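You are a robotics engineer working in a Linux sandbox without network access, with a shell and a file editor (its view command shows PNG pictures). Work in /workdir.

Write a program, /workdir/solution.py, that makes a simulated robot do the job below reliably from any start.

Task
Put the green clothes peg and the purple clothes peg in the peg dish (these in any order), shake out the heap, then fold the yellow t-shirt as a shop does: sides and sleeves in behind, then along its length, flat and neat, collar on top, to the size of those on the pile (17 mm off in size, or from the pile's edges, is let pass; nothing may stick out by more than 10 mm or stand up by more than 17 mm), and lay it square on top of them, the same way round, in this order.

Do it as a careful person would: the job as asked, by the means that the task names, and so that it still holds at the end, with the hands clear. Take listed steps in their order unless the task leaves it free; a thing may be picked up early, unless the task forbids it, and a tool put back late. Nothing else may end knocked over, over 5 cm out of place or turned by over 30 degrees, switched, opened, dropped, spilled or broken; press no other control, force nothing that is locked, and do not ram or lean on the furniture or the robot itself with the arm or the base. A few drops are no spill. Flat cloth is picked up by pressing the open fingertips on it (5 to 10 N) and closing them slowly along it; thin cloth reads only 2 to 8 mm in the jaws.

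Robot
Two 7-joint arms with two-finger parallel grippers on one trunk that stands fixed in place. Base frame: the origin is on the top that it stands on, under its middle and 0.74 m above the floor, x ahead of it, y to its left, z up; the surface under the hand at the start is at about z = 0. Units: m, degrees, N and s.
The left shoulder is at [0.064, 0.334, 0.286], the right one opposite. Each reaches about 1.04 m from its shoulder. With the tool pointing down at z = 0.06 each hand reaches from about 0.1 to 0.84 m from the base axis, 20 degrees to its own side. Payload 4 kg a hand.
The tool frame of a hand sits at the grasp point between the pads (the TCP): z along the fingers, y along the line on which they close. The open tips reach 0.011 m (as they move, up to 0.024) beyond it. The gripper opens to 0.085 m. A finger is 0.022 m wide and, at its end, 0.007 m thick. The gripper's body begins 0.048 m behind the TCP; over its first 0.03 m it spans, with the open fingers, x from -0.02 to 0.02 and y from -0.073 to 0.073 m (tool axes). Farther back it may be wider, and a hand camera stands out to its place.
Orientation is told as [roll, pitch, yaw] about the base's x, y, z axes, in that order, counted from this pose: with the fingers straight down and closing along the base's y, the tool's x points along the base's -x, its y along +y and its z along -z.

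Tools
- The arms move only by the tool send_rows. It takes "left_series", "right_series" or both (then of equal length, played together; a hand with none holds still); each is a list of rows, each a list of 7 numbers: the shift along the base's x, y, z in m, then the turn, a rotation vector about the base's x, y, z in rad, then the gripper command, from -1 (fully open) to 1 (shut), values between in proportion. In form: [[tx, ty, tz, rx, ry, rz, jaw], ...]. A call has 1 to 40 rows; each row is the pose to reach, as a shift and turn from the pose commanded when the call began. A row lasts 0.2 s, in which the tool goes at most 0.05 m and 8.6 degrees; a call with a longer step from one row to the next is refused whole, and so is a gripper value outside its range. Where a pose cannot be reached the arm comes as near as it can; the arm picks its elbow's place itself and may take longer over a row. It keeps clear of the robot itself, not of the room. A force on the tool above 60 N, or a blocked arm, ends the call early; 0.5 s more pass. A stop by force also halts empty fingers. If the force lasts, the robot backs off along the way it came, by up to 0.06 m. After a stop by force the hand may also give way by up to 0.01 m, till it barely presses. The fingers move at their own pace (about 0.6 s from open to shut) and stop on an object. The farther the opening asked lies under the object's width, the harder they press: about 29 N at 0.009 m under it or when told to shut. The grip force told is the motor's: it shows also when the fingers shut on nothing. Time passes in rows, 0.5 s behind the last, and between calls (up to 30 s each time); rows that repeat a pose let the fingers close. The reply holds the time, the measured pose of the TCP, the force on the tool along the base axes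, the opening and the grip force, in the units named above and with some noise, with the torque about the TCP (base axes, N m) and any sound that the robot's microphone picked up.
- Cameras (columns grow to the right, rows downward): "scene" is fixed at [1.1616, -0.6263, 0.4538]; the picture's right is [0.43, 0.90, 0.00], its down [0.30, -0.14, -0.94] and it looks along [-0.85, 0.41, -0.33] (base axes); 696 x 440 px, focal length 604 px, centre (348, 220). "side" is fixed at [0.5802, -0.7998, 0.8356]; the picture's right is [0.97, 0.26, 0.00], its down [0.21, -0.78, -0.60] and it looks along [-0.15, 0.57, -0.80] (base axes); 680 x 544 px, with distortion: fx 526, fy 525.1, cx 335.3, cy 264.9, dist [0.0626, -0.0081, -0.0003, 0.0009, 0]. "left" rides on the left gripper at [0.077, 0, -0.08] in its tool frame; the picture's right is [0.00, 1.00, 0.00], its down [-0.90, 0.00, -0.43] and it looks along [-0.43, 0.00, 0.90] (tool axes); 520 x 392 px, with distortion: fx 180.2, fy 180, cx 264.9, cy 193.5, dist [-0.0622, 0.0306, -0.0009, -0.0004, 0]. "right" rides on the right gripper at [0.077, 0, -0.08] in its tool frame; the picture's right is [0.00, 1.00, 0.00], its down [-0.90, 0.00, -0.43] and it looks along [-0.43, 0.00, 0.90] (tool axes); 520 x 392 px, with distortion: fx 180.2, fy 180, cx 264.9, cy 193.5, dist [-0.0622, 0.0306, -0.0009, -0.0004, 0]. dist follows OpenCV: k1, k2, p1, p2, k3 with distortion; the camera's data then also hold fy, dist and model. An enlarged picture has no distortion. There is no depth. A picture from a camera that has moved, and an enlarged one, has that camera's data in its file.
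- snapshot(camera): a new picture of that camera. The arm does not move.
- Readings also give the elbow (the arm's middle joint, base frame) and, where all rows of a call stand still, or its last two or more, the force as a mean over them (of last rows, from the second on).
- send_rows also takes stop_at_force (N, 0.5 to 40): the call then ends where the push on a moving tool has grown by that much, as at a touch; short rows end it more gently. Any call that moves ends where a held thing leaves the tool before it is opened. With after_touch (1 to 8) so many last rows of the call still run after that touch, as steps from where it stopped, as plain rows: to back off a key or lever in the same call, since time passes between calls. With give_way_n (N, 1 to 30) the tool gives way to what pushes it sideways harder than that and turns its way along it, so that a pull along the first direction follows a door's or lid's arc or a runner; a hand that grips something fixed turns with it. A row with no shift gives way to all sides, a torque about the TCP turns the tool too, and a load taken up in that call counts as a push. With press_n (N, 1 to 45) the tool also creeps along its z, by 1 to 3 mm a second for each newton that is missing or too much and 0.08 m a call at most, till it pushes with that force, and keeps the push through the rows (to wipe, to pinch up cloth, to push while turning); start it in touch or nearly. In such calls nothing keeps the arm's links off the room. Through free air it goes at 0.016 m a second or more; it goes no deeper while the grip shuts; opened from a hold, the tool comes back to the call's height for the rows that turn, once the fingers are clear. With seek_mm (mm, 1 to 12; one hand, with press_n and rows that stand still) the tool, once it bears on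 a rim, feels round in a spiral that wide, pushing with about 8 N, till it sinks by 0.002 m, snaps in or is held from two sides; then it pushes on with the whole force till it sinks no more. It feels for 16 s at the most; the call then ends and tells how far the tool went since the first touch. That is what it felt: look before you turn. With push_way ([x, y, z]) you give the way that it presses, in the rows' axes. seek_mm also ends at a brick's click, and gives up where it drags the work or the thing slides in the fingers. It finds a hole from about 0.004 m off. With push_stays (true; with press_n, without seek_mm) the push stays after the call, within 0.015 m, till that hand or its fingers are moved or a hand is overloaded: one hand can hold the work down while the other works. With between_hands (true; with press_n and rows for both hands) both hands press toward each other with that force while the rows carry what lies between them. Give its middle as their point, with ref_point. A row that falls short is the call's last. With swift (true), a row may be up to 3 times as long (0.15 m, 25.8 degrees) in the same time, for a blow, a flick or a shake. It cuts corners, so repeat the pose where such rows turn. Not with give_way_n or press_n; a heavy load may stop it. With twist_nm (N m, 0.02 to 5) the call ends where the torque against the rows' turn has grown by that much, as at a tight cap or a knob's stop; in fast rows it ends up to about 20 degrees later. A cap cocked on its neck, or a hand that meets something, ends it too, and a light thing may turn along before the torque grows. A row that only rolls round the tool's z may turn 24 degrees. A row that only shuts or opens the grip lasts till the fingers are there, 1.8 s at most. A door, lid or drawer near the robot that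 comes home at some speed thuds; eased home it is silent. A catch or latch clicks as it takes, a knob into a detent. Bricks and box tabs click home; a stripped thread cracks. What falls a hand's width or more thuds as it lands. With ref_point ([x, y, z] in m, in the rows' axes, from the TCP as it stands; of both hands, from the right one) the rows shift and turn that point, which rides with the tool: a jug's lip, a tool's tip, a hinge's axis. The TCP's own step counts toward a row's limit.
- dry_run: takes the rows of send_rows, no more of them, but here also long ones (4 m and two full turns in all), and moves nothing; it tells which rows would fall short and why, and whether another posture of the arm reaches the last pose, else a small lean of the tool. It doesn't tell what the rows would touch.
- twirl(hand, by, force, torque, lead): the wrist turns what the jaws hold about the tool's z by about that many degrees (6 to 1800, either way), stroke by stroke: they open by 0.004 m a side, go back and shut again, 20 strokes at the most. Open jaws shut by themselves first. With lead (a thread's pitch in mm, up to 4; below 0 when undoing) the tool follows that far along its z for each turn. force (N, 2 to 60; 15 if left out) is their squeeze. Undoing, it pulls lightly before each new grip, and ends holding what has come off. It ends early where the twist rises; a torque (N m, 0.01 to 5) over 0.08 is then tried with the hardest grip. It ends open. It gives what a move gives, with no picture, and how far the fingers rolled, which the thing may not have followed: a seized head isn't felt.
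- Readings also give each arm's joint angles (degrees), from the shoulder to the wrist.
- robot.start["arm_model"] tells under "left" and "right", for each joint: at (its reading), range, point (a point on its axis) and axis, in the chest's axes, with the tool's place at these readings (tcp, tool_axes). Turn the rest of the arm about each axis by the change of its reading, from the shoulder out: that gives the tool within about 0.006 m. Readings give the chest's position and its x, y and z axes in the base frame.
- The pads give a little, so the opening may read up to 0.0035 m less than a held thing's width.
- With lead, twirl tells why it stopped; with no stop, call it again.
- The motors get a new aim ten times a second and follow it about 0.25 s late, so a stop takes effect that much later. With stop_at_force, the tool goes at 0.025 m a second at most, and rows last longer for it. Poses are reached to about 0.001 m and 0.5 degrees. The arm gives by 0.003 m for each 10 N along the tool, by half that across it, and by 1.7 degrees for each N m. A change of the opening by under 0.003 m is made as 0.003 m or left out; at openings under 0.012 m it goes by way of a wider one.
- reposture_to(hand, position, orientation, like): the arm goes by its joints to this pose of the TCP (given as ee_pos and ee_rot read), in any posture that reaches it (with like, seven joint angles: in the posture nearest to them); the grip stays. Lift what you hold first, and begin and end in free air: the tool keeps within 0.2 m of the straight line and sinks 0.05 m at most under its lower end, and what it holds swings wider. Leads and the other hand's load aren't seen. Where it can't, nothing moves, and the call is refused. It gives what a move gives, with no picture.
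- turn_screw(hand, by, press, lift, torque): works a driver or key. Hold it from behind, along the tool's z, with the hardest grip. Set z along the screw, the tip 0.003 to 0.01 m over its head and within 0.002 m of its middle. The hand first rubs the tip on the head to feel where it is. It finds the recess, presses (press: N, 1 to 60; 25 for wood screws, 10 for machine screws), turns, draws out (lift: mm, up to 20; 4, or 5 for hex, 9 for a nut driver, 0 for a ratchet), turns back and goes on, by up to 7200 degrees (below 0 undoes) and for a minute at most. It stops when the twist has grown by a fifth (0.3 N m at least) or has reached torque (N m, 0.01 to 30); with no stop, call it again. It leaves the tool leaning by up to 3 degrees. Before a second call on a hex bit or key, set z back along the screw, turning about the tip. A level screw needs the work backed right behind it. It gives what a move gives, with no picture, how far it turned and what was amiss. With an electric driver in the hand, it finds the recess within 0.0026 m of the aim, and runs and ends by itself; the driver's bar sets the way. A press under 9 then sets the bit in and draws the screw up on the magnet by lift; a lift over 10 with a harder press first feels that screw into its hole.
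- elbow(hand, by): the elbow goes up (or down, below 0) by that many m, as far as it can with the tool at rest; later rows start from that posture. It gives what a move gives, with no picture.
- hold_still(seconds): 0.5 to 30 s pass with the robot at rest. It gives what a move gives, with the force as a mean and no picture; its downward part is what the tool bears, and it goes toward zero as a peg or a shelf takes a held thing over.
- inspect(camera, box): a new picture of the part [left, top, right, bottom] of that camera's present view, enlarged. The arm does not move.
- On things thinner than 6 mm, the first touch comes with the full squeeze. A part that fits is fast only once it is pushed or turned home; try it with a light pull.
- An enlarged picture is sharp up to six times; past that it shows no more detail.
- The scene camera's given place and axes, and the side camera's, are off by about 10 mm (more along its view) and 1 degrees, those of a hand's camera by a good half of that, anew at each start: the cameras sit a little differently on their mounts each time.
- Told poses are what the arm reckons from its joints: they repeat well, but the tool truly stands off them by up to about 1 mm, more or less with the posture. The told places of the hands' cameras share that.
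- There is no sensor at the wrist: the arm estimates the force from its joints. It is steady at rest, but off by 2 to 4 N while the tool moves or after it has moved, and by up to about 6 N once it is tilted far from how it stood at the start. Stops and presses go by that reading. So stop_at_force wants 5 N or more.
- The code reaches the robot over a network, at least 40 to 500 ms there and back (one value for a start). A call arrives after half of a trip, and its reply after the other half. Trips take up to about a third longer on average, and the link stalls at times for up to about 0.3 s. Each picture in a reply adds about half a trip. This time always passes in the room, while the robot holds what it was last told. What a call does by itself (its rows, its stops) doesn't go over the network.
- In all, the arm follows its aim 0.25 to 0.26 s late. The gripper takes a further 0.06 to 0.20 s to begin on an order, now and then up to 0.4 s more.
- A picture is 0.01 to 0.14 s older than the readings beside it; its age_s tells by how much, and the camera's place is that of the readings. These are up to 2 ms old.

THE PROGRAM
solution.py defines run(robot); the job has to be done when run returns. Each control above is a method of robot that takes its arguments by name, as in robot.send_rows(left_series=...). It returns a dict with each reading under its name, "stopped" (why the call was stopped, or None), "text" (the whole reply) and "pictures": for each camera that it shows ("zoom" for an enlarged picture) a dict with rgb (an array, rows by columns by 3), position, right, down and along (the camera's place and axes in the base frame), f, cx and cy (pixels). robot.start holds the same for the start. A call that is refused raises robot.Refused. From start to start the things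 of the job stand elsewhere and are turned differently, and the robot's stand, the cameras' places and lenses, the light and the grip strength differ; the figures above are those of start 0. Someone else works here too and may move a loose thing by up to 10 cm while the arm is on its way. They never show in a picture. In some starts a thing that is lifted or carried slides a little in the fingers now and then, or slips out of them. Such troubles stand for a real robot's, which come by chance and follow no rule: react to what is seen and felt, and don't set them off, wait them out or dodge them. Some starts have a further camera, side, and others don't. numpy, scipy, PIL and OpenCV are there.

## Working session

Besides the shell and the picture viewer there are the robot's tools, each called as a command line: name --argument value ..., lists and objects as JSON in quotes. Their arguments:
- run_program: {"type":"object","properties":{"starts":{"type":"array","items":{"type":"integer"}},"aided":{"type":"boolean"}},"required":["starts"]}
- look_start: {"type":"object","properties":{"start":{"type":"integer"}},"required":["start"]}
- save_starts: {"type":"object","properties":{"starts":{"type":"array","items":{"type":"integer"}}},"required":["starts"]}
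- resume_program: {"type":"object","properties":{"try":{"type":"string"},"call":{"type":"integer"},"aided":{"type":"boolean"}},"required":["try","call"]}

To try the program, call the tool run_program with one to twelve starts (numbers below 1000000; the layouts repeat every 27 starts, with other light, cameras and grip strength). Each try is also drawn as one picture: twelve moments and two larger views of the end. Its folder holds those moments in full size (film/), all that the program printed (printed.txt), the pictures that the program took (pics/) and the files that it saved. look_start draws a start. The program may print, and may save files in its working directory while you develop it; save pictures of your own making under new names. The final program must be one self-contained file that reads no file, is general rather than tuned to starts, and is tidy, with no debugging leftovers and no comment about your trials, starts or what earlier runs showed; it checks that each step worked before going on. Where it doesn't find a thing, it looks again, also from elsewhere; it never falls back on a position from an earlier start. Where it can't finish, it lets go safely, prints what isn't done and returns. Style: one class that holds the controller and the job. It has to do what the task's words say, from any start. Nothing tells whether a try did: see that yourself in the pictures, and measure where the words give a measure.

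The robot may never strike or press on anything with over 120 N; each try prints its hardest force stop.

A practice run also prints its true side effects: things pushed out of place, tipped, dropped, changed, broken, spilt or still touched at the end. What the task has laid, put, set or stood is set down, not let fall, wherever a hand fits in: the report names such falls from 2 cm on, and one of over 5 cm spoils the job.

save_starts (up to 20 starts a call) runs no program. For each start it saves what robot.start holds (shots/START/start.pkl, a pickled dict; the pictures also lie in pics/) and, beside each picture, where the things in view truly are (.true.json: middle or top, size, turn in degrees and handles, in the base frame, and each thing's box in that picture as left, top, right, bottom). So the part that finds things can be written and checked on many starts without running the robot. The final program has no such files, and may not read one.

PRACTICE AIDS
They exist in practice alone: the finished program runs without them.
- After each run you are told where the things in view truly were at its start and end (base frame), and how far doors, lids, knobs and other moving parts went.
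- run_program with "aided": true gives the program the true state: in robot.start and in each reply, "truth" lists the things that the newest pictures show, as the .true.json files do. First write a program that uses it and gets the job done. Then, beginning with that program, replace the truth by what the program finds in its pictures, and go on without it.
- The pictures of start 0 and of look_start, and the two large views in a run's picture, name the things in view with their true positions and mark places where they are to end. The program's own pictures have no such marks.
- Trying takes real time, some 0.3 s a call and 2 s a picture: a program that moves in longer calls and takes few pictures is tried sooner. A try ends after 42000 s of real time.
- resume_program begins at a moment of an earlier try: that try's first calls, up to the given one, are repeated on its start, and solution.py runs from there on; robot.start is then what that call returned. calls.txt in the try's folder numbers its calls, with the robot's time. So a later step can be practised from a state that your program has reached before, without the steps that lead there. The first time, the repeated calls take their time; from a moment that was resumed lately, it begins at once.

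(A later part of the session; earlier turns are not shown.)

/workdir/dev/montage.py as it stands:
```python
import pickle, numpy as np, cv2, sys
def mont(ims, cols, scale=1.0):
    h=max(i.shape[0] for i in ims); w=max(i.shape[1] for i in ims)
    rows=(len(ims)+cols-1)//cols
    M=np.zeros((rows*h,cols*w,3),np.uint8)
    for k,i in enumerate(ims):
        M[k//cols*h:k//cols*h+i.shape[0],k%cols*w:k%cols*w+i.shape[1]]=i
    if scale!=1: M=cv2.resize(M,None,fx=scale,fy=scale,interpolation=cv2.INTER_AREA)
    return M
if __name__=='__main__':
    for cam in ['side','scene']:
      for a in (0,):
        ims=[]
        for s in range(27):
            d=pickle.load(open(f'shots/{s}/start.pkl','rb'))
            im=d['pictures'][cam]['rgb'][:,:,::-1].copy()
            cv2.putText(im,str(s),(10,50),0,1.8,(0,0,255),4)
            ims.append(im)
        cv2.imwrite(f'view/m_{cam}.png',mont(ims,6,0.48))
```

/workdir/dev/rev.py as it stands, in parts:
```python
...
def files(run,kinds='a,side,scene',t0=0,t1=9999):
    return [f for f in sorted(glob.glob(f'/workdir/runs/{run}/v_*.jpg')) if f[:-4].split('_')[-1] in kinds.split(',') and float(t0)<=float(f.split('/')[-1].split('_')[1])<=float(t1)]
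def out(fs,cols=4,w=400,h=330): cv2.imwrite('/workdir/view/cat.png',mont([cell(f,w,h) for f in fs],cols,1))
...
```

```bash
cd /workdir && for r in 49 113 160 16 65 94; do echo == $r; grep SHORT runs/012_start$r/log.txt | sed 's/  */ /g' | cut -c1-900; done; grep -E 'dish|pegs' runs/012_start113/log.txt | cut -c1-200
```

```text
== 49
[2356s t=209.8] draw_out 13 l [0.369, 0.186, 0.411, 4.407, -0.909, 93.203, 0.0] F[-0.5, -1.4, 1.5] g0.0 r [0.299, -0.046, 0.411, 2.288, 3.875, 254.303, 0.0] F[-0.7, 1.1, -1.3] g0.0028 SHORT stopped in row 10 (left hand): the held thing left the tool; the commanded pose is now the measured one [[0.3017, 0.1323, 0.3377], [0.3417, -0.1028, 0.3387]] ['left_joint angles: [16.0, -0.5, -23.5, 101.3, 0.7, 77.0, 22.4]', 'right_joint angles: [155.0, -35.6, 77.2, 96.2, 35.3, 90.3, 20.2]']
[2429s t=211.9] move 9 l [0.436, 0.223, 0.47, 10.803, -0.422, 58.072, 0.0] F[-0.8, -2.6, 0.7] g0.0 r [0.266, 0.074, 0.47, 6.32, 12.827, 219.173, 0.0] F[1.4, 0.3, -0.5] g0.0028 SHORT [[0.416, 0.221, 0.4945], [0.2719, -0.0148, 0.495]] ['left_joint angles: [6.0, 5.2, -13.9, 67.1, 2.8, 100.7, 89.4]', 'right_joint angles: [175.2, -15.5, 97.5, 67.0, 17.9, 103.8, -12.0]', 'right hand out of reach, approached as far as the arm can: row 7 (row 7: joint 1 at its end (1 is at the shoulder); short by 0.028 m and 7.0 degrees)']
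[2446s t=212.7] draw_out 11 l [0.503, 0.235, 0.47, 23.52, 7.67, 4.026, 0.0] F[-0.3, -1.8, 0.3] g0.0 r [0.249, 0.304, 0.47, 16.58, 39.053, 165.126, 0.0] F[-1.3, 0.4, -0.7] g0.0028 SHORT [[0.4226, 0.2211, 0.4933], [0.2721, -0.0051, 0.4964]] ['left_joint angles: [6.2, 5.2, -14.5, 67.5, 4.2, 99.2, 94.8]', 'right_joint angles: [175.6, -15.2, 98.0, 67.1, 17.4, 102.0, -14.8]', 'right hand out of reach, approached as far as the arm can: row 1 (row 1: joint 1 at its end (1 is at the shoulder); short by 0.018 m and 4.0 degrees)']
[2470s t=213.7] draw_out 15 l [0.473, 0.125, 0.33, 10.453, 3.409, 4.026, 0.0] F[0.6, -0.8, 1.9] g0.0 r [0.219, 0.193, 0.33, 7.54, 18.001, 165.126, 0.0] F[0.1, 1.1, -1.1] g0.0028 SHORT [[0.4294, 0.2224, 0.492], [0.2714, 0.0032, 0.4968]] ['left_joint angles: [6.1, 4.9, -15.0, 68.4, 5.4, 97.3, 101.0]', 'right_joint angles: [174.8, -13.8, 99.2, 67.8, 15.6, 99.5, -16.1]', 'right hand out of reach, approached as far as the arm can: row 1 (row 1: joint 1 at its end (1 is at the shoulder); short by 0.021 m and 5.0 degrees)']
[2489s t=214.6] move 15 l [0.473, 0.125, 0.33, 10.453, 3.409, 4.026, 0.0] F[0.8, -2.2, 0.3] g0.0 r [0.219, 0.193, 0.33, 7.54, 18.001, 165.126, 0.0] F[0.0, 0.9, -1.4] g0.0028 SHORT [[0.4325, 0.2224, 0.4896], [0.2722, 0.0124, 0.4983]] ['left_joint angles: [6.1, 5.0, -15.2, 68.8, 6.0, 96.6, 103.5]', 'right_joint angles: [175.6, -16.4, 94.7, 67.4, 19.5, 99.4, -22.0]', 'right hand out of reach, approached as far as the arm can: row 1 (row 1: joint 1 at its end (1 is at the shoulder); short by 0.018 m and 4.0 degrees)']
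[2504s t=215.3] move 15 l [0.473, 0.125, 0.33, 10.453, 3.409, 4.026, 0.0] F[0.4, -1.7, 0.8] g0.0 r [0.219, 0.193, 0.33, 7.54, 18.001, 165.126, 0.0] F[0.1, 0.0, -1.1] g0.0028 SHORT [[0.4355, 0.2233, 0.4896], [0.2723, 0.0144, 0.498]] ['left_joint angles: [6.2, 4.7, -15.4, 69.3, 6.7, 95.6, 105.2]', 'right_joint angles: [175.3, -16.2, 94.8, 67.7, 19.2, 98.7, -22.7]', 'right hand out of reach, approached as far as the arm can: row 1 (row 1: joint 1 at its end (1 is at the shoulder); short by 0.019 m and 4.0 degrees)']
[2991s t=264.9] pinch 5 l [0.22, 0.074, 0.002, 0.0, 0.0, 219.706, 0.0] F[0.2, -1.9, 9.1] g0.0276 r [0.325, -0.052, 0.002, 0.0, 0.0, 219.706, 0.0] F[-0.2, 2.3, 9.8] g0.0276 SHORT [[0.2122, 0.0831, 0.0273], [0.3376, -0.0656, 0.0274]] ['left_joint angles: [50.1, 32.5, -11.1, 135.7, 28.0, 13.4, -126.5]', 'right_joint angles: [175.1, -79.6, 91.9, 120.5, 82.0, 82.2, -75.3]', 'right hand out of reach, approached as far as the arm can: row 1 (row 1: joint 1 at its end (1 is at the shoulder); short by 0.006 m and 0.0 degrees)']
[3052s t=266.9] draw_out 10 l [0.274, 0.186, 0.33, 0.0, 0.0, 186.947, 0.0] F[0.6, -2.4, -1.3] g0.0 r [0.292, 0.035, 0.33, 0.604, 3.375, 186.947, 0.0] F[-0.6, 1.8, 1.9] g0.0028 SHORT [[0.2152, 0.0888, 0.0582], [0.3372, -0.0657, 0.0354]] ['left_joint angles: [42.7, 27.5, -18.7, 134.3, 24.3, 21.3, -120.6]', 'right_joint angles: [175.4, -78.3, 91.4, 120.2, 80.7, 82.5, -76.0]', 'right hand out of reach, approached as far as the arm can: row 1 (row 1: joint 1 at its end (1 is at the shoulder); short by 0.023 m and 1.0 degrees)']
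[3083s t=267.9] move 10 l [0.274, 0.186, 0.33, 0.0, 0.0, 186.947, 0.0] F[0.4, -0.8, 0.4] g0.0 r [0.292, 0.035, 0.33, 0.604, 3.375, 186.947, 0.0] F[-0.4, 0.5, -1.0] g0.0028 SHORT [[0.22, 0.0924, 0.097], [0.3341, -0.0579, 0.0757]] ['left_joint angles: [34.2, 21.6, -27.4, 132.4, 20.7, 29.4, -114.5]', 'right_joint angles: [175.5, -67.2, 94.0, 118.2, 71.5, 75.3, -73.6]', 'right hand out of reach, approached as far as the arm can: row 2 (row 2: joint 1 at its end (1 is at the shoulder); short by 0.021 m and 1.0 degrees)']
[3108s t=268.8] draw_out 13 l [0.38, 0.357, 0.42, 0.0, 0.0, 120.006, 0.0] F[-0.6, -1.4, 0.7] g0.0 r [0.228, 0.269, 0.42, 4.39, 16.393, 120.006, 0.0] F[0.9, 0.0, -1.2] g0.0028 SHORT [[0.2319, 0.1124, 0.1238], [0.3348, -0.0564, 0.078]] ['left_joint angles: [22.1, 17.3, -35.7, 131.8, 18.2, 34.6, -100.3]', 'right_joint angles: [175.3, -66.9, 93.7, 118.3, 71.4, 75.0, -74.5]', 'right hand out of reach, approached as far as the arm can: row 1 (row 1: joint 1 at its end (1 is at the shoulder); short by 0.035 m and 7.0 degrees)']
[3140s t=269.8] draw_out 14 l [0.392, 0.338, 0.307, 0.0, 0.0, 120.006, 0.0] F[0.3, -1.7, -0.1] g0.0 r [0.239, 0.249, 0.307, -5.144, 8.907, 120.006, 0.0] F[1.1, 2.4, -1.7] g0.0028 SHORT [[0.2434, 0.1316, 0.141], [0.3342, -0.0541, 0.0822]] ['left_joint angles: [11.2, 14.7, -42.2, 131.2, 16.2, 38.2, -87.1]', 'right_joint angles: [175.3, -67.8, 92.2, 117.8, 71.3, 76.6, -75.9]', 'right hand out of reach, approached as far as the arm can: row 1 (row 1: joint 1 at its end (1 is at the shoulder); short by 0.029 m and 6.0 degrees)']
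[3156s t=270.6] move 14 l [0.392, 0.338, 0.307, 0.0, 0.0, 120.006, 0.0] F[0.2, -2.0, 1.1] g0.0 r [0.239, 0.249, 0.307, -5.144, 8.907, 120.006, 0.0] F[0.4, 1.6, -1.4] g0.0028 SHORT [[0.2495, 0.1405, 0.1501], [0.3342, -0.0532, 0.0828]] ['left_joint angles: [7.4, 13.2, -43.8, 130.4, 14.7, 40.4, -79.9]', 'right_joint angles: [175.5, -66.3, 93.6, 117.6, 70.4, 74.9, -75.7]', 'right hand out of reach, approached as far as the arm can: row 1 (row 1: joint 1 at its end (1 is at the shoulder); short by 0.03 m and 6.0 degrees)']
[3178s t=271.3] move 14 l [0.392, 0.338, 0.307, 0.0, 0.0, 120.006, 0.0] F[0.9, -2.2, 0.2] g0.0 r [0.239, 0.249, 0.307, -5.144, 8.907, 120.006, 0.0] F[0.6, 1.7, 1.1] g0.0028 SHORT [[0.2517, 0.1451, 0.1547], [0.3345, -0.0514, 0.085]] ['left_joint angles: [5.3, 12.3, -44.5, 130.2, 13.6, 41.3, -76.2]', 'right_joint angles: [175.3, -66.1, 93.3, 117.6, 70.4, 74.7, -76.1]', 'right hand out of reach, approached as far as the arm can: row 1 (row 1: joint 1 at its end (1 is at the shoulder); short by 0.029 m and 6.0 degrees)']
[3257s t=287.1] go 24 l [0.375, 0.023, 0.08, 0.0, 0.0, 129.818, 0.034] F[1.1, -0.2, 0.1] g0.0423 r [0.191, 0.041, 0.08, 0.0, 0.0, 255.776, 0.034] F[-1.0, 1.3, -0.3] g0.0329 SHORT [[0.3624, 0.0892, 0.1792], [0.2175, -0.0641, 0.1884]] ['left_joint angles: [13.2, 23.4, -33.7, 107.6, 15.6, 53.9, -14.9]', 'right_joint angles: [175.3, -34.5, 90.9, 122.6, 39.5, 63.0, -38.7]', 'right hand out of reach, approached as far as the arm can: row 20 (row 20: joint 1 at its end (1 is at the shoulder); short by 0.03 m and 3.0 degrees)']
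[3745s t=316.1] draw_out 4 l [0.52, 0.231, 0.47, 16.668, -3.191, 124.161, 0.0] F[-2.8, -0.8, 0.5] g0.0035 r [0.232, 0.308, 0.47, -1.083, 32.293, 250.12, 0.0] F[1.3, 0.2, 0.5] g0.0021 SHORT stopped in row 3 (left hand): the force on the tool changed by as much as was asked; the commanded pose now lies on the row's line, as far along as the tool got [[0.484, 0.239, 0.4928], [0.2637, 0.2871, 0.4912]] ['left_joint angles: [2.2, 9.1, -13.0, 64.0, 3.0, 94.0, 41.0]', 'right_joint angles: [56.9, 30.9, -32.4, 42.0, 18.0, 80.2, -9.6]']
[5359s t=399.9] draw_out 3 l [0.359, 0.422, 0.47, 8.43, 0.971, 141.573, 0.0] F[2.1, -2.4, -0.6] g0.0021 r [0.617, 0.273, 0.47, 32.778, 37.062, 332.546, 0.0] F[-5.2, 2.8, 0.1] g0.0024 SHORT stopped in row 3 (left hand): the force on the tool changed by as much as was asked; the commanded pose now lies on the row's line, as far along as the tool got [[0.3695, 0.4157, 0.4949], [0.5876, 0.27, 0.4866]] ['left_joint angles: [-35.0, -3.2, -15.7, 75.5, -3.1, 98.9, 57.3]', 'right_joint angles: [38.5, 40.3, -30.4, 38.9, 27.9, 55.3, 94.1]']
[6073s t=439.3] draw_out 2 l [0.232, 0.308, 0.47, 5.895, -1.118, 169.258, 0.0] F[3.3, -1.4, -0.3] g0.0024 r [0.52, 0.231, 0.47, 22.496, 30.56, 162.077, 0.0] F[-5.4, 2.6, -0.7] g0.0024 SHORT stopped in row 2 (left hand): the force on the tool changed by as much as was asked; the commanded pose now lies on the row's line, as far along as the tool got [[0.2384, 0.3061, 0.494], [0.5004, 0.2215, 0.4892]] ['left_joint angles: [13.8, -20.0, 3.4, 87.4, 1.3, 106.5, 0.8]', 'right_joint angles: [40.3, 33.2, -22.9, 40.7, 11.8, 70.8, -73.4]']
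[6554s t=477.5] draw_out 2 l [0.232, 0.308, 0.47, 5.792, -1.567, 164.858, 0.0] F[5.1, -1.5, -0.5] g0.0024 r [0.52, 0.231, 0.47, 21.051, 31.573, 164.742, 0.0] F[-6.1, 2.1, -0.8] g0.0024 SHORT stopped in row 2 (right hand): the force on the tool changed by as much as was asked; the commanded pose now lies on the row's line, as far along as the tool go [[0.2369, 0.3061, 0.4941], [0.5029, 0.2196, 0.4893]] ['left_joint angles: [21.6, -20.5, 7.4, 87.6, 2.7, 106.8, 1.3]', 'right_joint angles: [34.8, 34.7, -36.2, 41.4, 20.9, 70.7, -74.2]']
== 113
[4810s t=403.2] stack 13 l [0.465, 0.664, 0.06, 0.0, 0.0, 138.505, 0.0] F[-1.9, 0.6, -0.2] g0.0076 SHORT [[0.3775, 0.5894, 0.085]] ['left_joint angles: [-175.4, -68.8, -88.5, 109.8, -69.6, 84.3, 94.7]', 'left hand out of reach, approached as far as the arm can: row 3 (row 3: joint 1 at its end (1 is at the shoulder); short by 0.02 m and 0.0 degrees)', 'right_joint angles: [-10.6, 4.8, -16.9, 93.5, 1.3, 81.9, -6.2]']
[4847s t=404.1] move 12 l [0.479, 0.655, 0.06, 0.0, 0.0, 131.146, 0.0] F[-2.0, -0.4, -0.3] g0.0076 SHORT [[0.3778, 0.5901, 0.0859]] ['left_joint angles: [-175.5, -68.6, -88.6, 109.6, -69.4, 84.3, 95.0]', 'left hand out of reach, approached as far as the arm can: row 1 (row 1: joint 1 at its end (1 is at the shoulder); short by 0.019 m and 1.0 degrees)', 'right_joint angles: [-10.6, 4.8, -16.9, 93.5, 1.3, 81.9, -6.2]']
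[5519s t=428.4] go 22 l [0.612, 0.402, 0.122, -7.601, -9.286, 230.696, 0.0] F[-3.0, 1.1, 1.2] g0.0 r [0.526, 0.297, 0.122, 11.402, 13.928, 230.696, 0.0] F[-0.6, -0.2, -0.8] g0.0 SHORT [[0.617, 0.405, 0.167], [0.5176, 0.2703, 0.1708]] ['left_joint angles: [-175.2, -53.5, -134.6, 59.7, -38.9, 90.4, -12.5]', 'left hand out of reach, approached as far as the arm can: row 21 (row 21: the arm would meet the other arm; short by 0.004 m and 4.0 degrees)', 'right_joint angles: [44.8, 58.9, -26.3, 42.2, 26.2, 65.1, -14.6]', 'right hand out of reach, approached as far as the arm can: row 21 (row 21: the arm would meet the other arm; short by 0.023 m and 2.0 degrees)']
== 160
[3118s t=273.0] go 13 l [0.3, 0.42, 0.34, 0.0, 0.0, 180.0, 0.085] F[0.8, -0.8, 0.6] g0.0851 r [0.323, 0.309, 0.064, 0.0, 0.0, 226.862, 0.0] F[-0.3, 0.3, -3.6] g0.0 SHORT stopped in row 13 (left hand): the arm was blocked (arm near the other arm); the commanded pose is now the measured one [[0.2989, 0.4203, 0.3508], [0.3238, 0.307, 0.1339]] ['left_joint angles: [-85.2, 45.4, -125.4, 104.1, 36.2, 102.6, -40.6]', 'right_joint angles: [56.6, 62.0, -32.8, 42.0, 27.4, 77.0, -31.3]']
[3163s t=288.3] go 18 l [0.3, 0.42, 0.34, 0.0, 0.0, 180.0, 0.085] F[1.0, -0.6, 0.1] g0.0851 r [0.323, 0.309, 0.064, 0.0, 0.0, 226.862, 0.0] F[1.4, -0.6, -2.8] g0.0 SHORT [[0.3003, 0.4206, 0.3514], [0.3238, 0.309, 0.1056]] ['left_joint angles: [-10.3, -7.9, 9.0, 105.5, 1.2, 82.2, 19.0]', 'right_joint angles: [62.0, 64.2, -18.9, 38.0, 16.9, 77.8, -27.0]', 'right hand out of reach, approached as far as the arm can: row 18 (row 18: the arm would meet the other arm; short by 0.018 m and 2.0 degrees)']
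[3843s t=347.1] fold 10 l [0.188, 0.187, 0.121, 10.817, 14.387, 143.061, 0.0] F[0.8, 0.3, 0.0] g0.0039 r [0.296, 0.105, 0.12, -14.387, 10.817, 143.061, 0.0] F[2.6, -2.0, -2.1] g0.0021 SHORT [[0.2317, 0.2452, 0.1254], [0.3369, 0.1487, 0.1253]] ['left_joint angles: [-52.8, 29.7, -88.6, 144.9, 39.3, 37.5, -29.8]', 'left hand out of reach, approached as far as the arm can: row 7 (row 7: joint 4 at its end (1 is at the shoulder); short by 0.012 m and 4.0 degrees)', 'right_joint angles: [67.6, 44.9, 29.4, 80.9, -39.2, 66.5, -63.8]']
[4244s t=353.9] release 12 l [0.048, 0.0, 0.107, -49.832, -26.34, 143.061, 0.024] F[0.7, -1.9, 2.2] g0.0239 r [0.157, -0.08, 0.099, -31.767, 27.639, 143.061, 0.024] F[2.2, -1.9, -0.9] g0.0239 SHORT stopped in row 6 (left hand): the arm was blocked (arm near the robot's body); the commanded pose is now the measured one [[0.0785, 0.0331, 0.0428], [0.1871, -0.0607, 0.0386]] ['left_joint angles: [16.0, 55.7, -59.2, 136.3, 58.6, 18.6, -81.5]', "left hand out of reach, approached as far as the arm can: row 6 (row 6: the arm would meet the robot's body; short by 0.003 m and 3.0 degrees)", 'right_joint angles: [42.2, 38.4, 11.9, 136.1, -70.3, 39.9, -1.0]']
== 16
[3892s t=333.1] draw_out 2 l [0.242, 0.278, 0.47, 5.822, -1.452, 165.991, 0.0] F[3.9, -0.9, -0.3] g0.0023 r [0.53, 0.201, 0.47, 25.171, 24.299, 164.954, 0.0] F[-2.3, 1.3, -1.3] g0.0013 SHORT stopped in row 2 (right hand): the force on the tool changed by as much as was asked; the commanded pose now lies on the row's line, as far along as the tool go [[0.243, 0.2781, 0.494], [0.5155, 0.1925, 0.49]] ['left_joint angles: [9.7, -18.7, -2.9, 86.7, -1.3, 105.8, 1.1]', 'right_joint angles: [37.8, 34.1, -33.7, 39.9, 28.1, 75.7, -74.5]']
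== 65
== 94
[3076s t=259.2] draw_out 4 l [0.567, -0.247, 0.42, 23.187, -30.633, 75.782, 0.0] F[-0.9, -0.2, 1.8] g0.0024 r [0.103, -0.122, 0.42, 0.0, 0.0, 255.782, 0.0] F[0.5, 0.8, -1.4] g0.0028 SHORT stopped in row 4 (right hand): the force on the tool changed by as much as was asked; the commanded pose now lies on the row's line, as far along as the tool go [[0.5488, -0.2311, 0.4404], [0.1142, -0.1249, 0.4428]] ['left_joint angles: [29.1, 46.5, -65.4, 40.3, 53.7, 73.5, 36.7]', 'right_joint angles: [-29.5, 22.6, -134.4, 91.9, 16.6, 103.5, -27.3]']
[291s t=71.2] dish [ 0.7831  0.2077 41.    ] 1.0536275
[317s t=77.6] dish [ 0.7841  0.2077 41.    ] 1.0549364
[317s t=77.6] pegs {'green': array([  0.6802,   0.1042, 120.7174]), 'purple': array([  0.7084,   0.1413, 131.6329])} ['green', 'purple']
[392s t=95.2] dish [ 0.7841  0.2067 43.    ] 0.7823354
[437s t=105.0] dish [ 0.7851  0.2077 41.    ] 1.0595129
[437s t=105.0] pegs {'green': array([   0.7903,    0.1966, -139.1674]), 'purple': array([  0.7087,   0.1413, 131.5723])} ['purple']
[511s t=122.1] dish [ 0.7841  0.2067 42.    ] 0.7881844
[556s t=131.7] dish [  0.8551   0.3057 132.    ] 0.7796304
[579s t=136.9] dish [ 0.7801  0.2097 40.    ] 1.0629486
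[603s t=143.6] dish [ 0.7841  0.0997 42.    ] 0.933798
[619s t=148.3] dish [ 0.8091  0.2267 35.    ] 0.7502504
[637s t=152.9] dish [ 0.7791  0.2087 40.    ] 1.0628234
[661s t=159.4] dish [ 0.7831  0.0997 42.    ] 0.87842
```

```bash
cd /workdir && for r in 49 113 160 16 65 94; do echo == $r; grep -E '\] (shirt|lay|edge|span)' runs/012_start$r/log.txt | sed 's/array//g; s/  */ /g' | cut -c1-260 | head -40; done
```

```text
== 49
[664s t=150.7] shirt [ 0.4812 0.3011 292.7458] body [0.0831 0.2783 0.2869] sleeves 0.23890185611946274 0.2694197842610877 hem True up False [(2.43, 0.284, 0.23, 116, 99, 0.048), (2.61, 0.258, 0.206, 104, 116, 0.085)]
[678s t=150.7] lay 2.80137679850358 [([ 0.4794, 0.1854, 77.9731]), ([ 0.6409, 0.2722, 136.7885])] [ 0.2581 -0.171 75. ]
[719s t=163.6] edge left -0.02416233253383662 -0.024
[721s t=163.6] edge right -0.025348532112304718 -0.024
[1574s t=175.1] span 0.298
[2030s t=188.9] shirt [ 0.3374 -0.0183 237.0144] body [0.0262 0.2367 0.2636] sleeves 0.22556463041245228 0.14476643267563258 hem True up False [(1.19, 0.322, 0.301, 107, 115, 0.093), (2.97, 0.278, 0.255, 115, 68, 0.021)]
[2038s t=188.9] lay 3.049762686042149 [([ 0.3988, -0.1603, 223.7546]), ([ 0.2139, 0.0337, 242.6543])] [ 0.2581 -0.171 75. ]
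[2078s t=203.3] edge left -0.025972539801030106 -0.024
[2080s t=203.3] edge right -0.022714286860708702 -0.024
[2429s t=211.9] span 0.2748735768541258
[2565s t=223.5] shirt [ 0.2195 0.108 256.7015] body [0.1461 0.2692 0.2761] sleeves 0.2213432826233087 0.3047533156622192 hem False up True [(2.6, 0.292, 0.197, 91, 114, 0.086), (2.62, 0.234, 0.194, 91, 111, 0.07)]
[2571s t=223.5] lay 0.6387481299267778 [([ 0.332 , 0.0568, -135.6062]), ([ 0.2246, -0.0526, 44.3938])] [ 0.2168 -0.234 75. ]
[2629s t=235.8] edge left -0.03251012838073251 -0.028
[2631s t=235.8] edge right -0.024724907709334863 -0.028
[2825s t=245.2] shirt [ 0.2152 0.0996 265.0356] body [0.1353 0.2553 0.2592] sleeves 0.21222810419872915 0.28595793964814287 hem False up True [(2.64, 0.234, 0.198, 110, 101, 0.067), (2.9, 0.298, 0.197, 110, 120, 0.066)]
[2835s t=245.2] lay 0.8743581066163597 [([ 0.324 , -0.0512, 129.7056]), ([ 0.221 , 0.0729, -50.2944])] [ 0.4742 0.0189 120. ]
[2879s t=261.3] edge left -0.026885916166183042 -0.028
[2880s t=261.3] edge right -0.034057311275155606 -0.028
[3083s t=267.9] span 0.18819373553368682
[3228s t=276.7] shirt [ 0.382 0.0113 161.0052] body [0.1045 0.2348 0.2428] sleeves 0.2203002274829418 0.2548921447912474 hem True up True [(2.36, 0.306, 0.203, 103, 94, 0.064), (2.67, 0.24, 0.203, 103, 118, 0.079)]
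[3232s t=276.7] lay 2.716923537866518 [([ 0.2085, 0.0363, -14.2235]), ([ 0.3608, 0.0112, 219.8177])] [ 0.2581 -0.171 75. ]
[3307s t=304.4] edge left -0.018820577295378487 -0.024
[3308s t=304.4] edge right -0.02159823913524542 -0.024
[3745s t=316.1] span 0.23125703069399503
[4114s t=330.9] shirt [ 0.444 -0.107 160.862] body [0.0213 0.0838 0.0985] sleeves 0.09403172517306055 0.06065506375252101 hem True up False [(2.38, 0.274, 0.244, 97, 94, 0.033), (3.24, 0.336, 0.297, 111, 97, 0.013)]
[4121s t=330.9] lay 3.1614157253476756 [([ 0.4325, 0.021 , -75.5208]), ([ 0.2234, 0.1444, 227.8817])] [ 0.5371 0.2196 -150. ]
[4161s t=343.8] edge left -0.024966282497802868 -0.024
[4163s t=343.8] edge right -0.02573800882878793 -0.024
[4590s t=354.5] span 0.298
[4995s t=370.1] shirt [ 0.3445 0.3326 286.205 ] body [0.0319 0.06 0.0686] sleeves 0.029877623451839527 0.06175814819274156 hem True up False [(1.41, 0.254, 0.249, 101, 92, 0.127), (2.56, 0.298, 0.244, 92, 106, 0.03)]
[5000s t=370.1] lay 3.4729560129906942 [([ 0.4863, 0.3526, -73.4344]), ([ 0.2893, 0.2608, -62.461 ])] [ 0.2604 -0.0471 60. ]
[5056s t=387.2] edge left -0.022979504685991855 -0.024
[5057s t=387.2] edge right -0.0210844163414411 -0.024
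[5359s t=399.9] span 0.26223213942360035
[5809s t=415.4] shirt [ 0.2394 -0.0671 55.3824] body [0.0037 0.0174 0.0367] sleeves 0.047020384212331366 0.07095572791980384 hem True up False [(1.31, 0.268, 0.263, 118, 89, 0.133), (2.36, 0.306, 0.285, 99, 118, 0.018)]
[5815s t=415.4] lay 2.6887043143604643 [([ 0.1694, 0.0095, 59.4921]), ([ 0.3654, -0.1265, 52.3107])] [ 0.2581 -0.171 75. ]
[5848s t=428.1] edge left -0.023676972094664326 -0.024
[5850s t=428.1] edge right -0.024457567010727505 -0.024
[6073s t=439.3] span 0.27684300076076224
[6286s t=452.9] shirt [ 0.2411 -0.2022 75.3245] body [0.0019 0.0109 0.027 ] sleeves 0.05137325645761788 0.06210559045453992 hem True up False [(1.51, 0.27, 0.266, 132, 97, 0.125), (2.96, 0.304, 0.279, 121, 132, 0.018)]
== 113
[814s t=195.6] shirt [ 0.1666 0.4929 348.4266] body [0.0852 0.2721 0.2819] sleeves 0.23887612866191985 0.26365385088249627 hem False up False [(2.51, 0.278, 0.226, 107, 99, 0.045), (2.66, 0.256, 0.204, 104, 117, 0.059)]
[829s t=195.6] lay 2.1952938830682562 [([ 0.2857, 0.6032, -105.778 ]), ([ 0.2377, 0.4193, 74.222 ])] [ 0.34 -0.1383 90. ]
[902s t=219.3] edge left -0.02692375961766394 -0.028
[905s t=219.3] edge right -0.025417615855447738 -0.028
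[1881s t=237.6] span 0.4799999999999999
[2458s t=256.6] shirt [ 0.3121 0.1323 275.3959] body [0.0049 0.1304 0.1361] sleeves 0.06137381150174643 0.06648526411487746 hem True up True [(0.63, 0.318, 0.309, 106, 96, 0.149), (2.33, 0.34, 0.306, 96, 93, 0.032)]
[2459s t=256.6] lay 1.0208832076369534 [([ 0.1715, 0.095 , -85.7642]), ([ 0.4535, 0.1168, -86.6631])] [ 0.5091 -0.1391 135. ]
[2477s t=265.1] edge left -0.022079114075928427 -0.024
[2479s t=265.1] edge right -0.023232620241663438 -0.024
[2677s t=277.9] span 0.298
[2913s t=294.4] shirt [ 0.5331 -0.1591 136.9968] body [0.002 0.0057 0.0099] sleeves 0.011300775252374771 0.03928584463204366 hem True up False [(0.51, 0.31, 0.303, 110, 99, 0.094), (2.44, 0.276, 0.266, 105, 136, 0.037)]
[2936s t=304.0] edge left -0.025391109611483293 -0.022
[2938s t=304.0] edge right -0.021833084198651626 -0.022
[3207s t=328.4] edge left -0.019929597603260126 -0.022
[3209s t=328.4] edge right -0.023250692945075216 -0.022
[3550s t=354.9] edge left -0.03746231464487452 -0.038
[3553s t=354.9] edge right -0.04031881720830822 -0.038
[4211s t=390.1] edge left -0.03749496374743241 -0.035
== 160
[675s t=161.3] shirt [ 0.3808 0.2766 289.1471] body [0.0894 0.2659 0.2742] sleeves 0.24526137539607518 0.2577726510022406 hem False up False [(3.0, 0.28, 0.228, 112, 98, 0.03), (3.07, 0.254, 0.202, 98, 139, 0.054)]
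[686s t=161.3] lay 1.0298952468359306 [([ 0.5307, 0.2524, -152.2113]), ([ 0.3642, 0.1601, 27.7887])] [0.2617 0.17 0. ]
[726s t=173.8] edge left -0.025942023611930397 -0.028
[729s t=173.8] edge right -0.029062254262572706 -0.028
[1679s t=190.7] span 0.48
[2278s t=208.7] shirt [ 0.5359 0.1775 181.9672] body [0.0029 0.1233 0.131 ] sleeves 0.05780225672128107 0.06899579018802256 hem True up True [(0.37, 0.31, 0.305, 104, 97, 0.122), (3.4, 0.286, 0.258, 97, 136, 0.01)]
[2278s t=208.7] lay 3.2844822595595233 [([ 0.5067, 0.318 , 181.1084]), ([ 0.5136, 0.0398, 181.5896])] [ 0.1609 0.0109 45. ]
[2300s t=217.1] edge left -0.021995883359297703 -0.024
[2302s t=217.1] edge right -0.025073600960327114 -0.024
[2537s t=228.4] span 0.298
[2836s t=247.0] shirt [ 0.1208 -0.0292 46.862 ] body [0.0021 0.0071 0.0138] sleeves 0.006215820211737956 0.008804128788867114 hem True up False [(0.83, 0.298, 0.292, 125, 92, 0.096), (2.67, 0.324, 0.309, 87, 132, 0.014)]
[2856s t=256.7] edge left -0.025350501213705013 -0.022
[2858s t=256.7] edge right -0.019696633851378566 -0.022
[3225s t=307.3] edge left -0.02496220362716673 -0.022
[3227s t=307.3] edge right -0.019034011556548536 -0.022
[3542s t=339.8] edge left -0.02880410098737843 -0.03
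[3545s t=339.8] edge right -0.03479560978982934 -0.03
[4769s t=369.3] edge left -0.035968700359170803 -0.035
== 16
[664s t=147.7] shirt [ 0.5128 -0.0677 266.474 ] body [0.0836 0.2739 0.2841] sleeves 0.23918348332986006 0.26538128243427545 hem False up False [(2.58, 0.254, 0.205, 105, 113, 0.061), (2.67, 0.282, 0.229, 116, 99, 0.042)]
[677s t=147.7] lay 0.9203012375106722 [([ 0.6397, -0.1692, 171.6377]), ([ 0.4499, -0.1455, -8.3623])] [ 0.226 -0.0268 -15. ]
[715s t=161.5] edge left 0.03590812337379393 -0.028
[743s t=166.8] shirt [ 0.5121 -0.0673 266.2955] body [0.0848 0.2735 0.2832] sleeves 0.23859445686286027 0.26552098705899235 hem False up False [(2.57, 0.256, 0.205, 105, 112, 0.072), (2.75, 0.282, 0.228, 115, 99, 0.04)]
[750s t=166.8] lay 0.9197982306306498 [([ 0.6391, -0.1696, 171.707 ]), ([ 0.4501, -0.1462, -8.293 ])] [ 0.226 -0.0268 -15. ]
[787s t=179.9] edge left 0.035912035760517366 -0.028
[813s t=185.2] shirt [ 0.5119 -0.0672 266.4108] body [0.0847 0.2735 0.2832] sleeves 0.23846631127253404 0.26510818303428196 hem True up False [(2.45, 0.282, 0.229, 115, 99, 0.048), (2.53, 0.254, 0.206, 103, 111, 0.071)]
[821s t=185.2] lay 2.706373289628856 [([ 0.4626, -0.178 , 53.004 ]), ([ 0.6455, -0.1595, 109.6144])] [ 0.2681 -0.201 75. ]
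[870s t=199.9] edge left -0.023008746687702728 -0.024
[872s t=199.9] edge right -0.02441597873925354 -0.024
[1720s t=213.4] span 0.298
[2167s t=226.7] shirt [ 0.1786 -0.0527 296.2682] body [0.0464 0.2205 0.2776] sleeves 0.11631645435823458 0.2782443809940054 hem True up False [(1.42, 0.332, 0.31, 109, 113, 0.083), (3.38, 0.304, 0.264, 113, 71, 0.003)]
[2172s t=226.7] lay 2.605924814468073 [([ 0.4034, -0.1887, 218.6924]), ([ 0.2256, 0.022 , 243.1531])] [ 0.33 -0.2191 90. ]
[2207s t=238.7] edge left -0.02413384387105655 -0.024
[2209s t=238.7] edge right -0.022486798869578193 -0.024
[2563s t=250.1] span 0.29800000000000004
[2807s t=265.0] shirt [ 0.2537 -0.0577 294.5697] body [0.0406 0.2202 0.2471] sleeves 0.12103418344307493 0.21802411544056738 hem True up False [(2.24, 0.33, 0.317, 107, 69, 0.027), (4.7, 0.26, 0.205, 117, 107, -0.001)]
[2813s t=265.0] lay 2.587521622571025 [([ 0.4651, -0.2315, 191.6302]), ([ 0.385 , 0.0523, 179.5808])] [ 0.33 -0.2191 90. ]
[2840s t=276.5] edge left -0.025028599473469623 -0.024
[2842s t=276.5] edge right -0.024140546012525875 -0.024
[3151s t=288.3] span 0.29800000000000004
[3406s t=303.9] shirt [ 0.1304 -0.1218 16.6187] body [0.0045 0.0838 0.1001] sleeves 0.007965909241966891 0.06629525358426096 hem True up False [(1.4, 0.28, 0.273, 107, 104, 0.052), (3.66, 0.288, 0.247, 112, 107, 0.003)]
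[3417s t=303.9] lay 3.6445179464461503 [([ 0.1357, -0.0069, 13.0246]), ([ 0.187 , -0.2475, 11.9871])] [ 0.2681 -0.201 75. ]
[3464s t=321.2] edge left -0.023084397821977083 -0.024
[3466s t=321.2] edge right -0.020247223705447428 -0.024
[3892s t=333.1] span 0.2897074514081271
[4265s t=345.6] shirt [ 0.2531 -0.2336 77.2994] body [0.0025 0.0121 0.0187] sleeves 0.051791372192718635 0.057453373919625246 hem True up False [(1.17, 0.292, 0.285, 127, 105, 0.093), (2.62, 0.296, 0.282, 105, 119, 0.015)]
[4269s t=345.6] lay 2.532423663767617 [([ 0.1406, -0.1801, 75.3314]), ([ 0.3917, -0.2399, 77.4216])] [ 0.2681 -0.201 75. ]
[4297s t=356.9] edge left -0.02499035489343381 -0.024
[4298s t=356.9] edge right -0.023431954912635486 -0.024
[4615s t=368.2] span 0.298
[4930s t=381.6] shirt [ 0.2534 -0.2515 78.2359] body [0.0047 0.0126 0.0153] sleeves 0.05045765447656327 0.04271365446973318 hem True up False [(2.33, 0.308, 0.287, 87, 111, 0.013), (2.51, 0.316, 0.307, 110, 87, 0.002)]
[4934s t=381.6] lay 2.5369519970180128 [([ 0.126 , -0.1877, 79.8883]), ([ 0.4011, -0.259 , 70.2535])] [ 0.2681 -0.201 75. ]
[4970s t=392.4] edge left -0.023978350618552947 -0.024
[4971s t=392.4] edge right -0.023674679076139835 -0.024
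[5216s t=404.0] span 0.298
[5608s t=418.4] shirt [ 0.2588 -0.2433 80.162 ] body [0.0045 0.0158 0.0187] sleeves 0.04819302234723248 0.04232823098383877 hem False up False [(2.59, 0.312, 0.289, 95, 108, 0.006), (2.9, 0.326, 0.314, 117, 95, 0.002)]
[5639s t=425.1] edge left -0.01794604965617181 -0.022
[5640s t=425.1] edge right -0.01893134457542946 -0.022
[6030s t=451.8] edge left -0.024692817635695002 -0.022
== 65
[661s t=157.4] shirt [ 0.4286 0.3701 225.4931] body [0.1564 0.2419 0.2724] sleeves 0.156661645907941 0.3026514308028711 hem False up False [(2.6, 0.25, 0.205, 103, 115, 0.063), (2.82, 0.272, 0.227, 101, 98, 0.033)]
[667s t=157.4] lay 1.0310777825622348 [([ 0.4849, 0.2836, -139.1774]), ([ 0.3436, 0.156 , 40.8226])] [0.2517 0.17 0. ]
[700s t=169.3] edge left -0.02765842699466492 -0.028
[702s t=169.3] edge right -0.0018581413368674202 -0.028
[727s t=174.9] shirt [ 0.3318 0.2779 300.4592] body [0.0914 0.27 0.2808] sleeves 0.24496049952536386 0.2559453145459434 hem True up False [(2.24, 0.302, 0.207, 98, 96, 0.062), (2.69, 0.25, 0.205, 101, 118, 0.057)]
[733s t=174.9] lay 5.278719067769365 [([ 0.4874, 0.2865, 242.6182]), ([ 0.3395, 0.2142, -3.4821])] [ 0.1704 0.2971 -60. ]
[869s t=187.4] edge left -0.021438572731954507 -0.024
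[894s t=187.4] edge right -0.02525752821258902 -0.024
[1713s t=201.9] span 0.29800000000000004
[2524s t=225.8] shirt [ 0.1177 0.4115 294.4421] body [0.0177 0.0886 0.0955] sleeves 0.09082064134357852 0.08351957287233816 hem True up True [(0.68, 0.32, 0.309, 108, 87, 0.156), (2.19, 0.342, 0.294, 56, 103, 0.071)]
[2525s t=225.8] lay 3.2398105997770945 [([ 0.4102, 0.1302, 124.3094]), ([ 0.173 , -0.0189, 116.1284])] [ 0.1609 0.0109 45. ]
[2636s t=235.9] edge left -0.024712695177091033 -0.024
[2642s t=235.9] edge right -0.025019377773392384 -0.024
[2867s t=247.7] span 0.298
[3211s t=267.3] shirt [ 0.1288 -0.0265 44.3036] body [0.0022 0.0067 0.0207] sleeves 0.004577418048020854 0.030773568360043288 hem True up False [(0.57, 0.318, 0.311, 99, 101, 0.157), (2.53, 0.306, 0.285, 106, 131, 0.021)]
[3229s t=276.3] edge left -0.02831656025832245 -0.022
[3231s t=276.3] edge right -0.016253659999984224 -0.022
[3465s t=300.1] edge left -0.02335543061159114 -0.022
[3468s t=300.1] edge right -0.022644070389339178 -0.022
[4005s t=324.9] edge left -0.03799005270526274 -0.038
[4006s t=324.9] edge right -0.03448029505646506 -0.038
[4358s t=344.4] edge left -0.03939709169434651 -0.038
[4360s t=344.4] edge right -0.03448029505646506 -0.038
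[4885s t=371.5] edge left -0.037383372976161455 -0.035
== 94
[653s t=150.9] shirt [ 0.5847 0.2483 315.6302] body [0.0839 0.2748 0.2847] sleeves 0.23996197509248382 0.26598883464955575 hem True up False [(2.36, 0.282, 0.228, 110, 99, 0.049), (2.68, 0.256, 0.204, 107, 116, 0.104)]
[661s t=150.9] lay 1.9203710485590535 [([ 0.6352, 0.1394, 102.1554]), ([ 0.74 , 0.287 , 162.0216])] [ 0.5691 0.2291 -135. ]
[700s t=165.0] edge left -0.024371440774104247 -0.024
[701s t=165.0] edge right -0.022694902990197927 -0.024
[1602s t=178.2] span 0.298
[2047s t=192.3] shirt [ 0.4803 0.0642 62.054 ] body [0.0424 0.2287 0.2654] sleeves 0.12517651830216056 0.2051640019776808 hem True up False [(2.17, 0.302, 0.274, 113, 108, 0.032), (3.31, 0.23, 0.202, 86, 127, 0.041)]
[2052s t=192.3] lay 1.872654971172643 [([ 0.4385, 0.2875, 17.6616]), ([ 0.4956, 0.0458, 21.5016])] [ 0.4996 0.2571 -120. ]
[2085s t=204.4] edge left -0.02533860005784577 -0.024
[2087s t=204.4] edge right -0.02320382590622359 -0.024
[2486s t=216.1] span 0.29799999999999993
[2710s t=232.5] shirt [ 0.4625 0.1234 73.0477] body [0.0302 0.2615 0.2903] sleeves 0.17091418226794342 0.2401929219472505 hem False up False [(2.59, 0.342, 0.32, 105, 79, 0.025), (4.0, 0.374, 0.295, 93, 105, 0.033)]
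[2717s t=232.5] lay 0.7371108275171926 [([ 0.6504, 0.1432, -166.6136]), ([ 0.3041, 0.0658, 13.3864])] [ 0.4232 0.144 -105. ]
[2754s t=245.6] edge left -0.028118569914637598 -0.028
[2755s t=245.6] edge right -0.027933813302292502 -0.028
[3076s t=259.2] span 0.45882525721105694
[3399s t=278.7] shirt [ 0.3589 -0.1344 77.5659] body [0.0025 0.1291 0.1369] sleeves 0.035073195631450255 0.06628283959140364 hem True up True [(0.69, 0.31, 0.301, 107, 114, 0.084), (2.56, 0.228, 0.217, 123, 92, 0.052)]
[3402s t=278.7] lay 1.557480552664954 [([ 0.4962, -0.1356, 77.9544]), ([ 0.2263, -0.0824, 76.3413])] [ 0.5691 0.2291 -135. ]
[3430s t=290.5] edge left -0.022086242581453867 -0.024
[3432s t=290.5] edge right -0.021724288776295862 -0.024
[3794s t=299.3] span 0.29800000000000004
[4217s t=313.4] shirt [ 0.6002 0.2552 225.4096] body [0.0025 0.0074 0.0192] sleeves 0.012461449004616659 0.027370550399059997 hem True up False [(0.47, 0.31, 0.306, 107, 104, 0.128), (2.76, 0.3, 0.282, 100, 136, 0.016)]
[4237s t=326.5] edge left -0.021924805536113895 -0.022
[4239s t=326.5] edge right -0.025434971142480205 -0.022
[4671s t=354.8] edge left -0.0191864313883983 -0.022
[4672s t=354.8] edge right -0.025568230254595144 -0.022
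[5097s t=383.9] edge left -0.027598990111986223 -0.024
[5099s t=383.9] edge right -0.026140048774418858 -0.024
[5265s t=406.5] edge left -0.021942249176575102 -0.024
[5267s t=406.5] edge right -0.02402324653401116 -0.024
[5540s t=428.8] edge left -0.023356434410427913 -0.024
[5542s t=428.8] edge right -0.024734814761309006 -0.024
```

```bash
cd /workdir && python3 - <<'E'
import sys; sys.path.insert(0,'dev')
from rev import *
fs=files('012_start65','side,scene',385,393)+files('012_start160','side,scene',384,391)
print(len(fs)); out(fs,4,480,384)
E
```

```text
12
```

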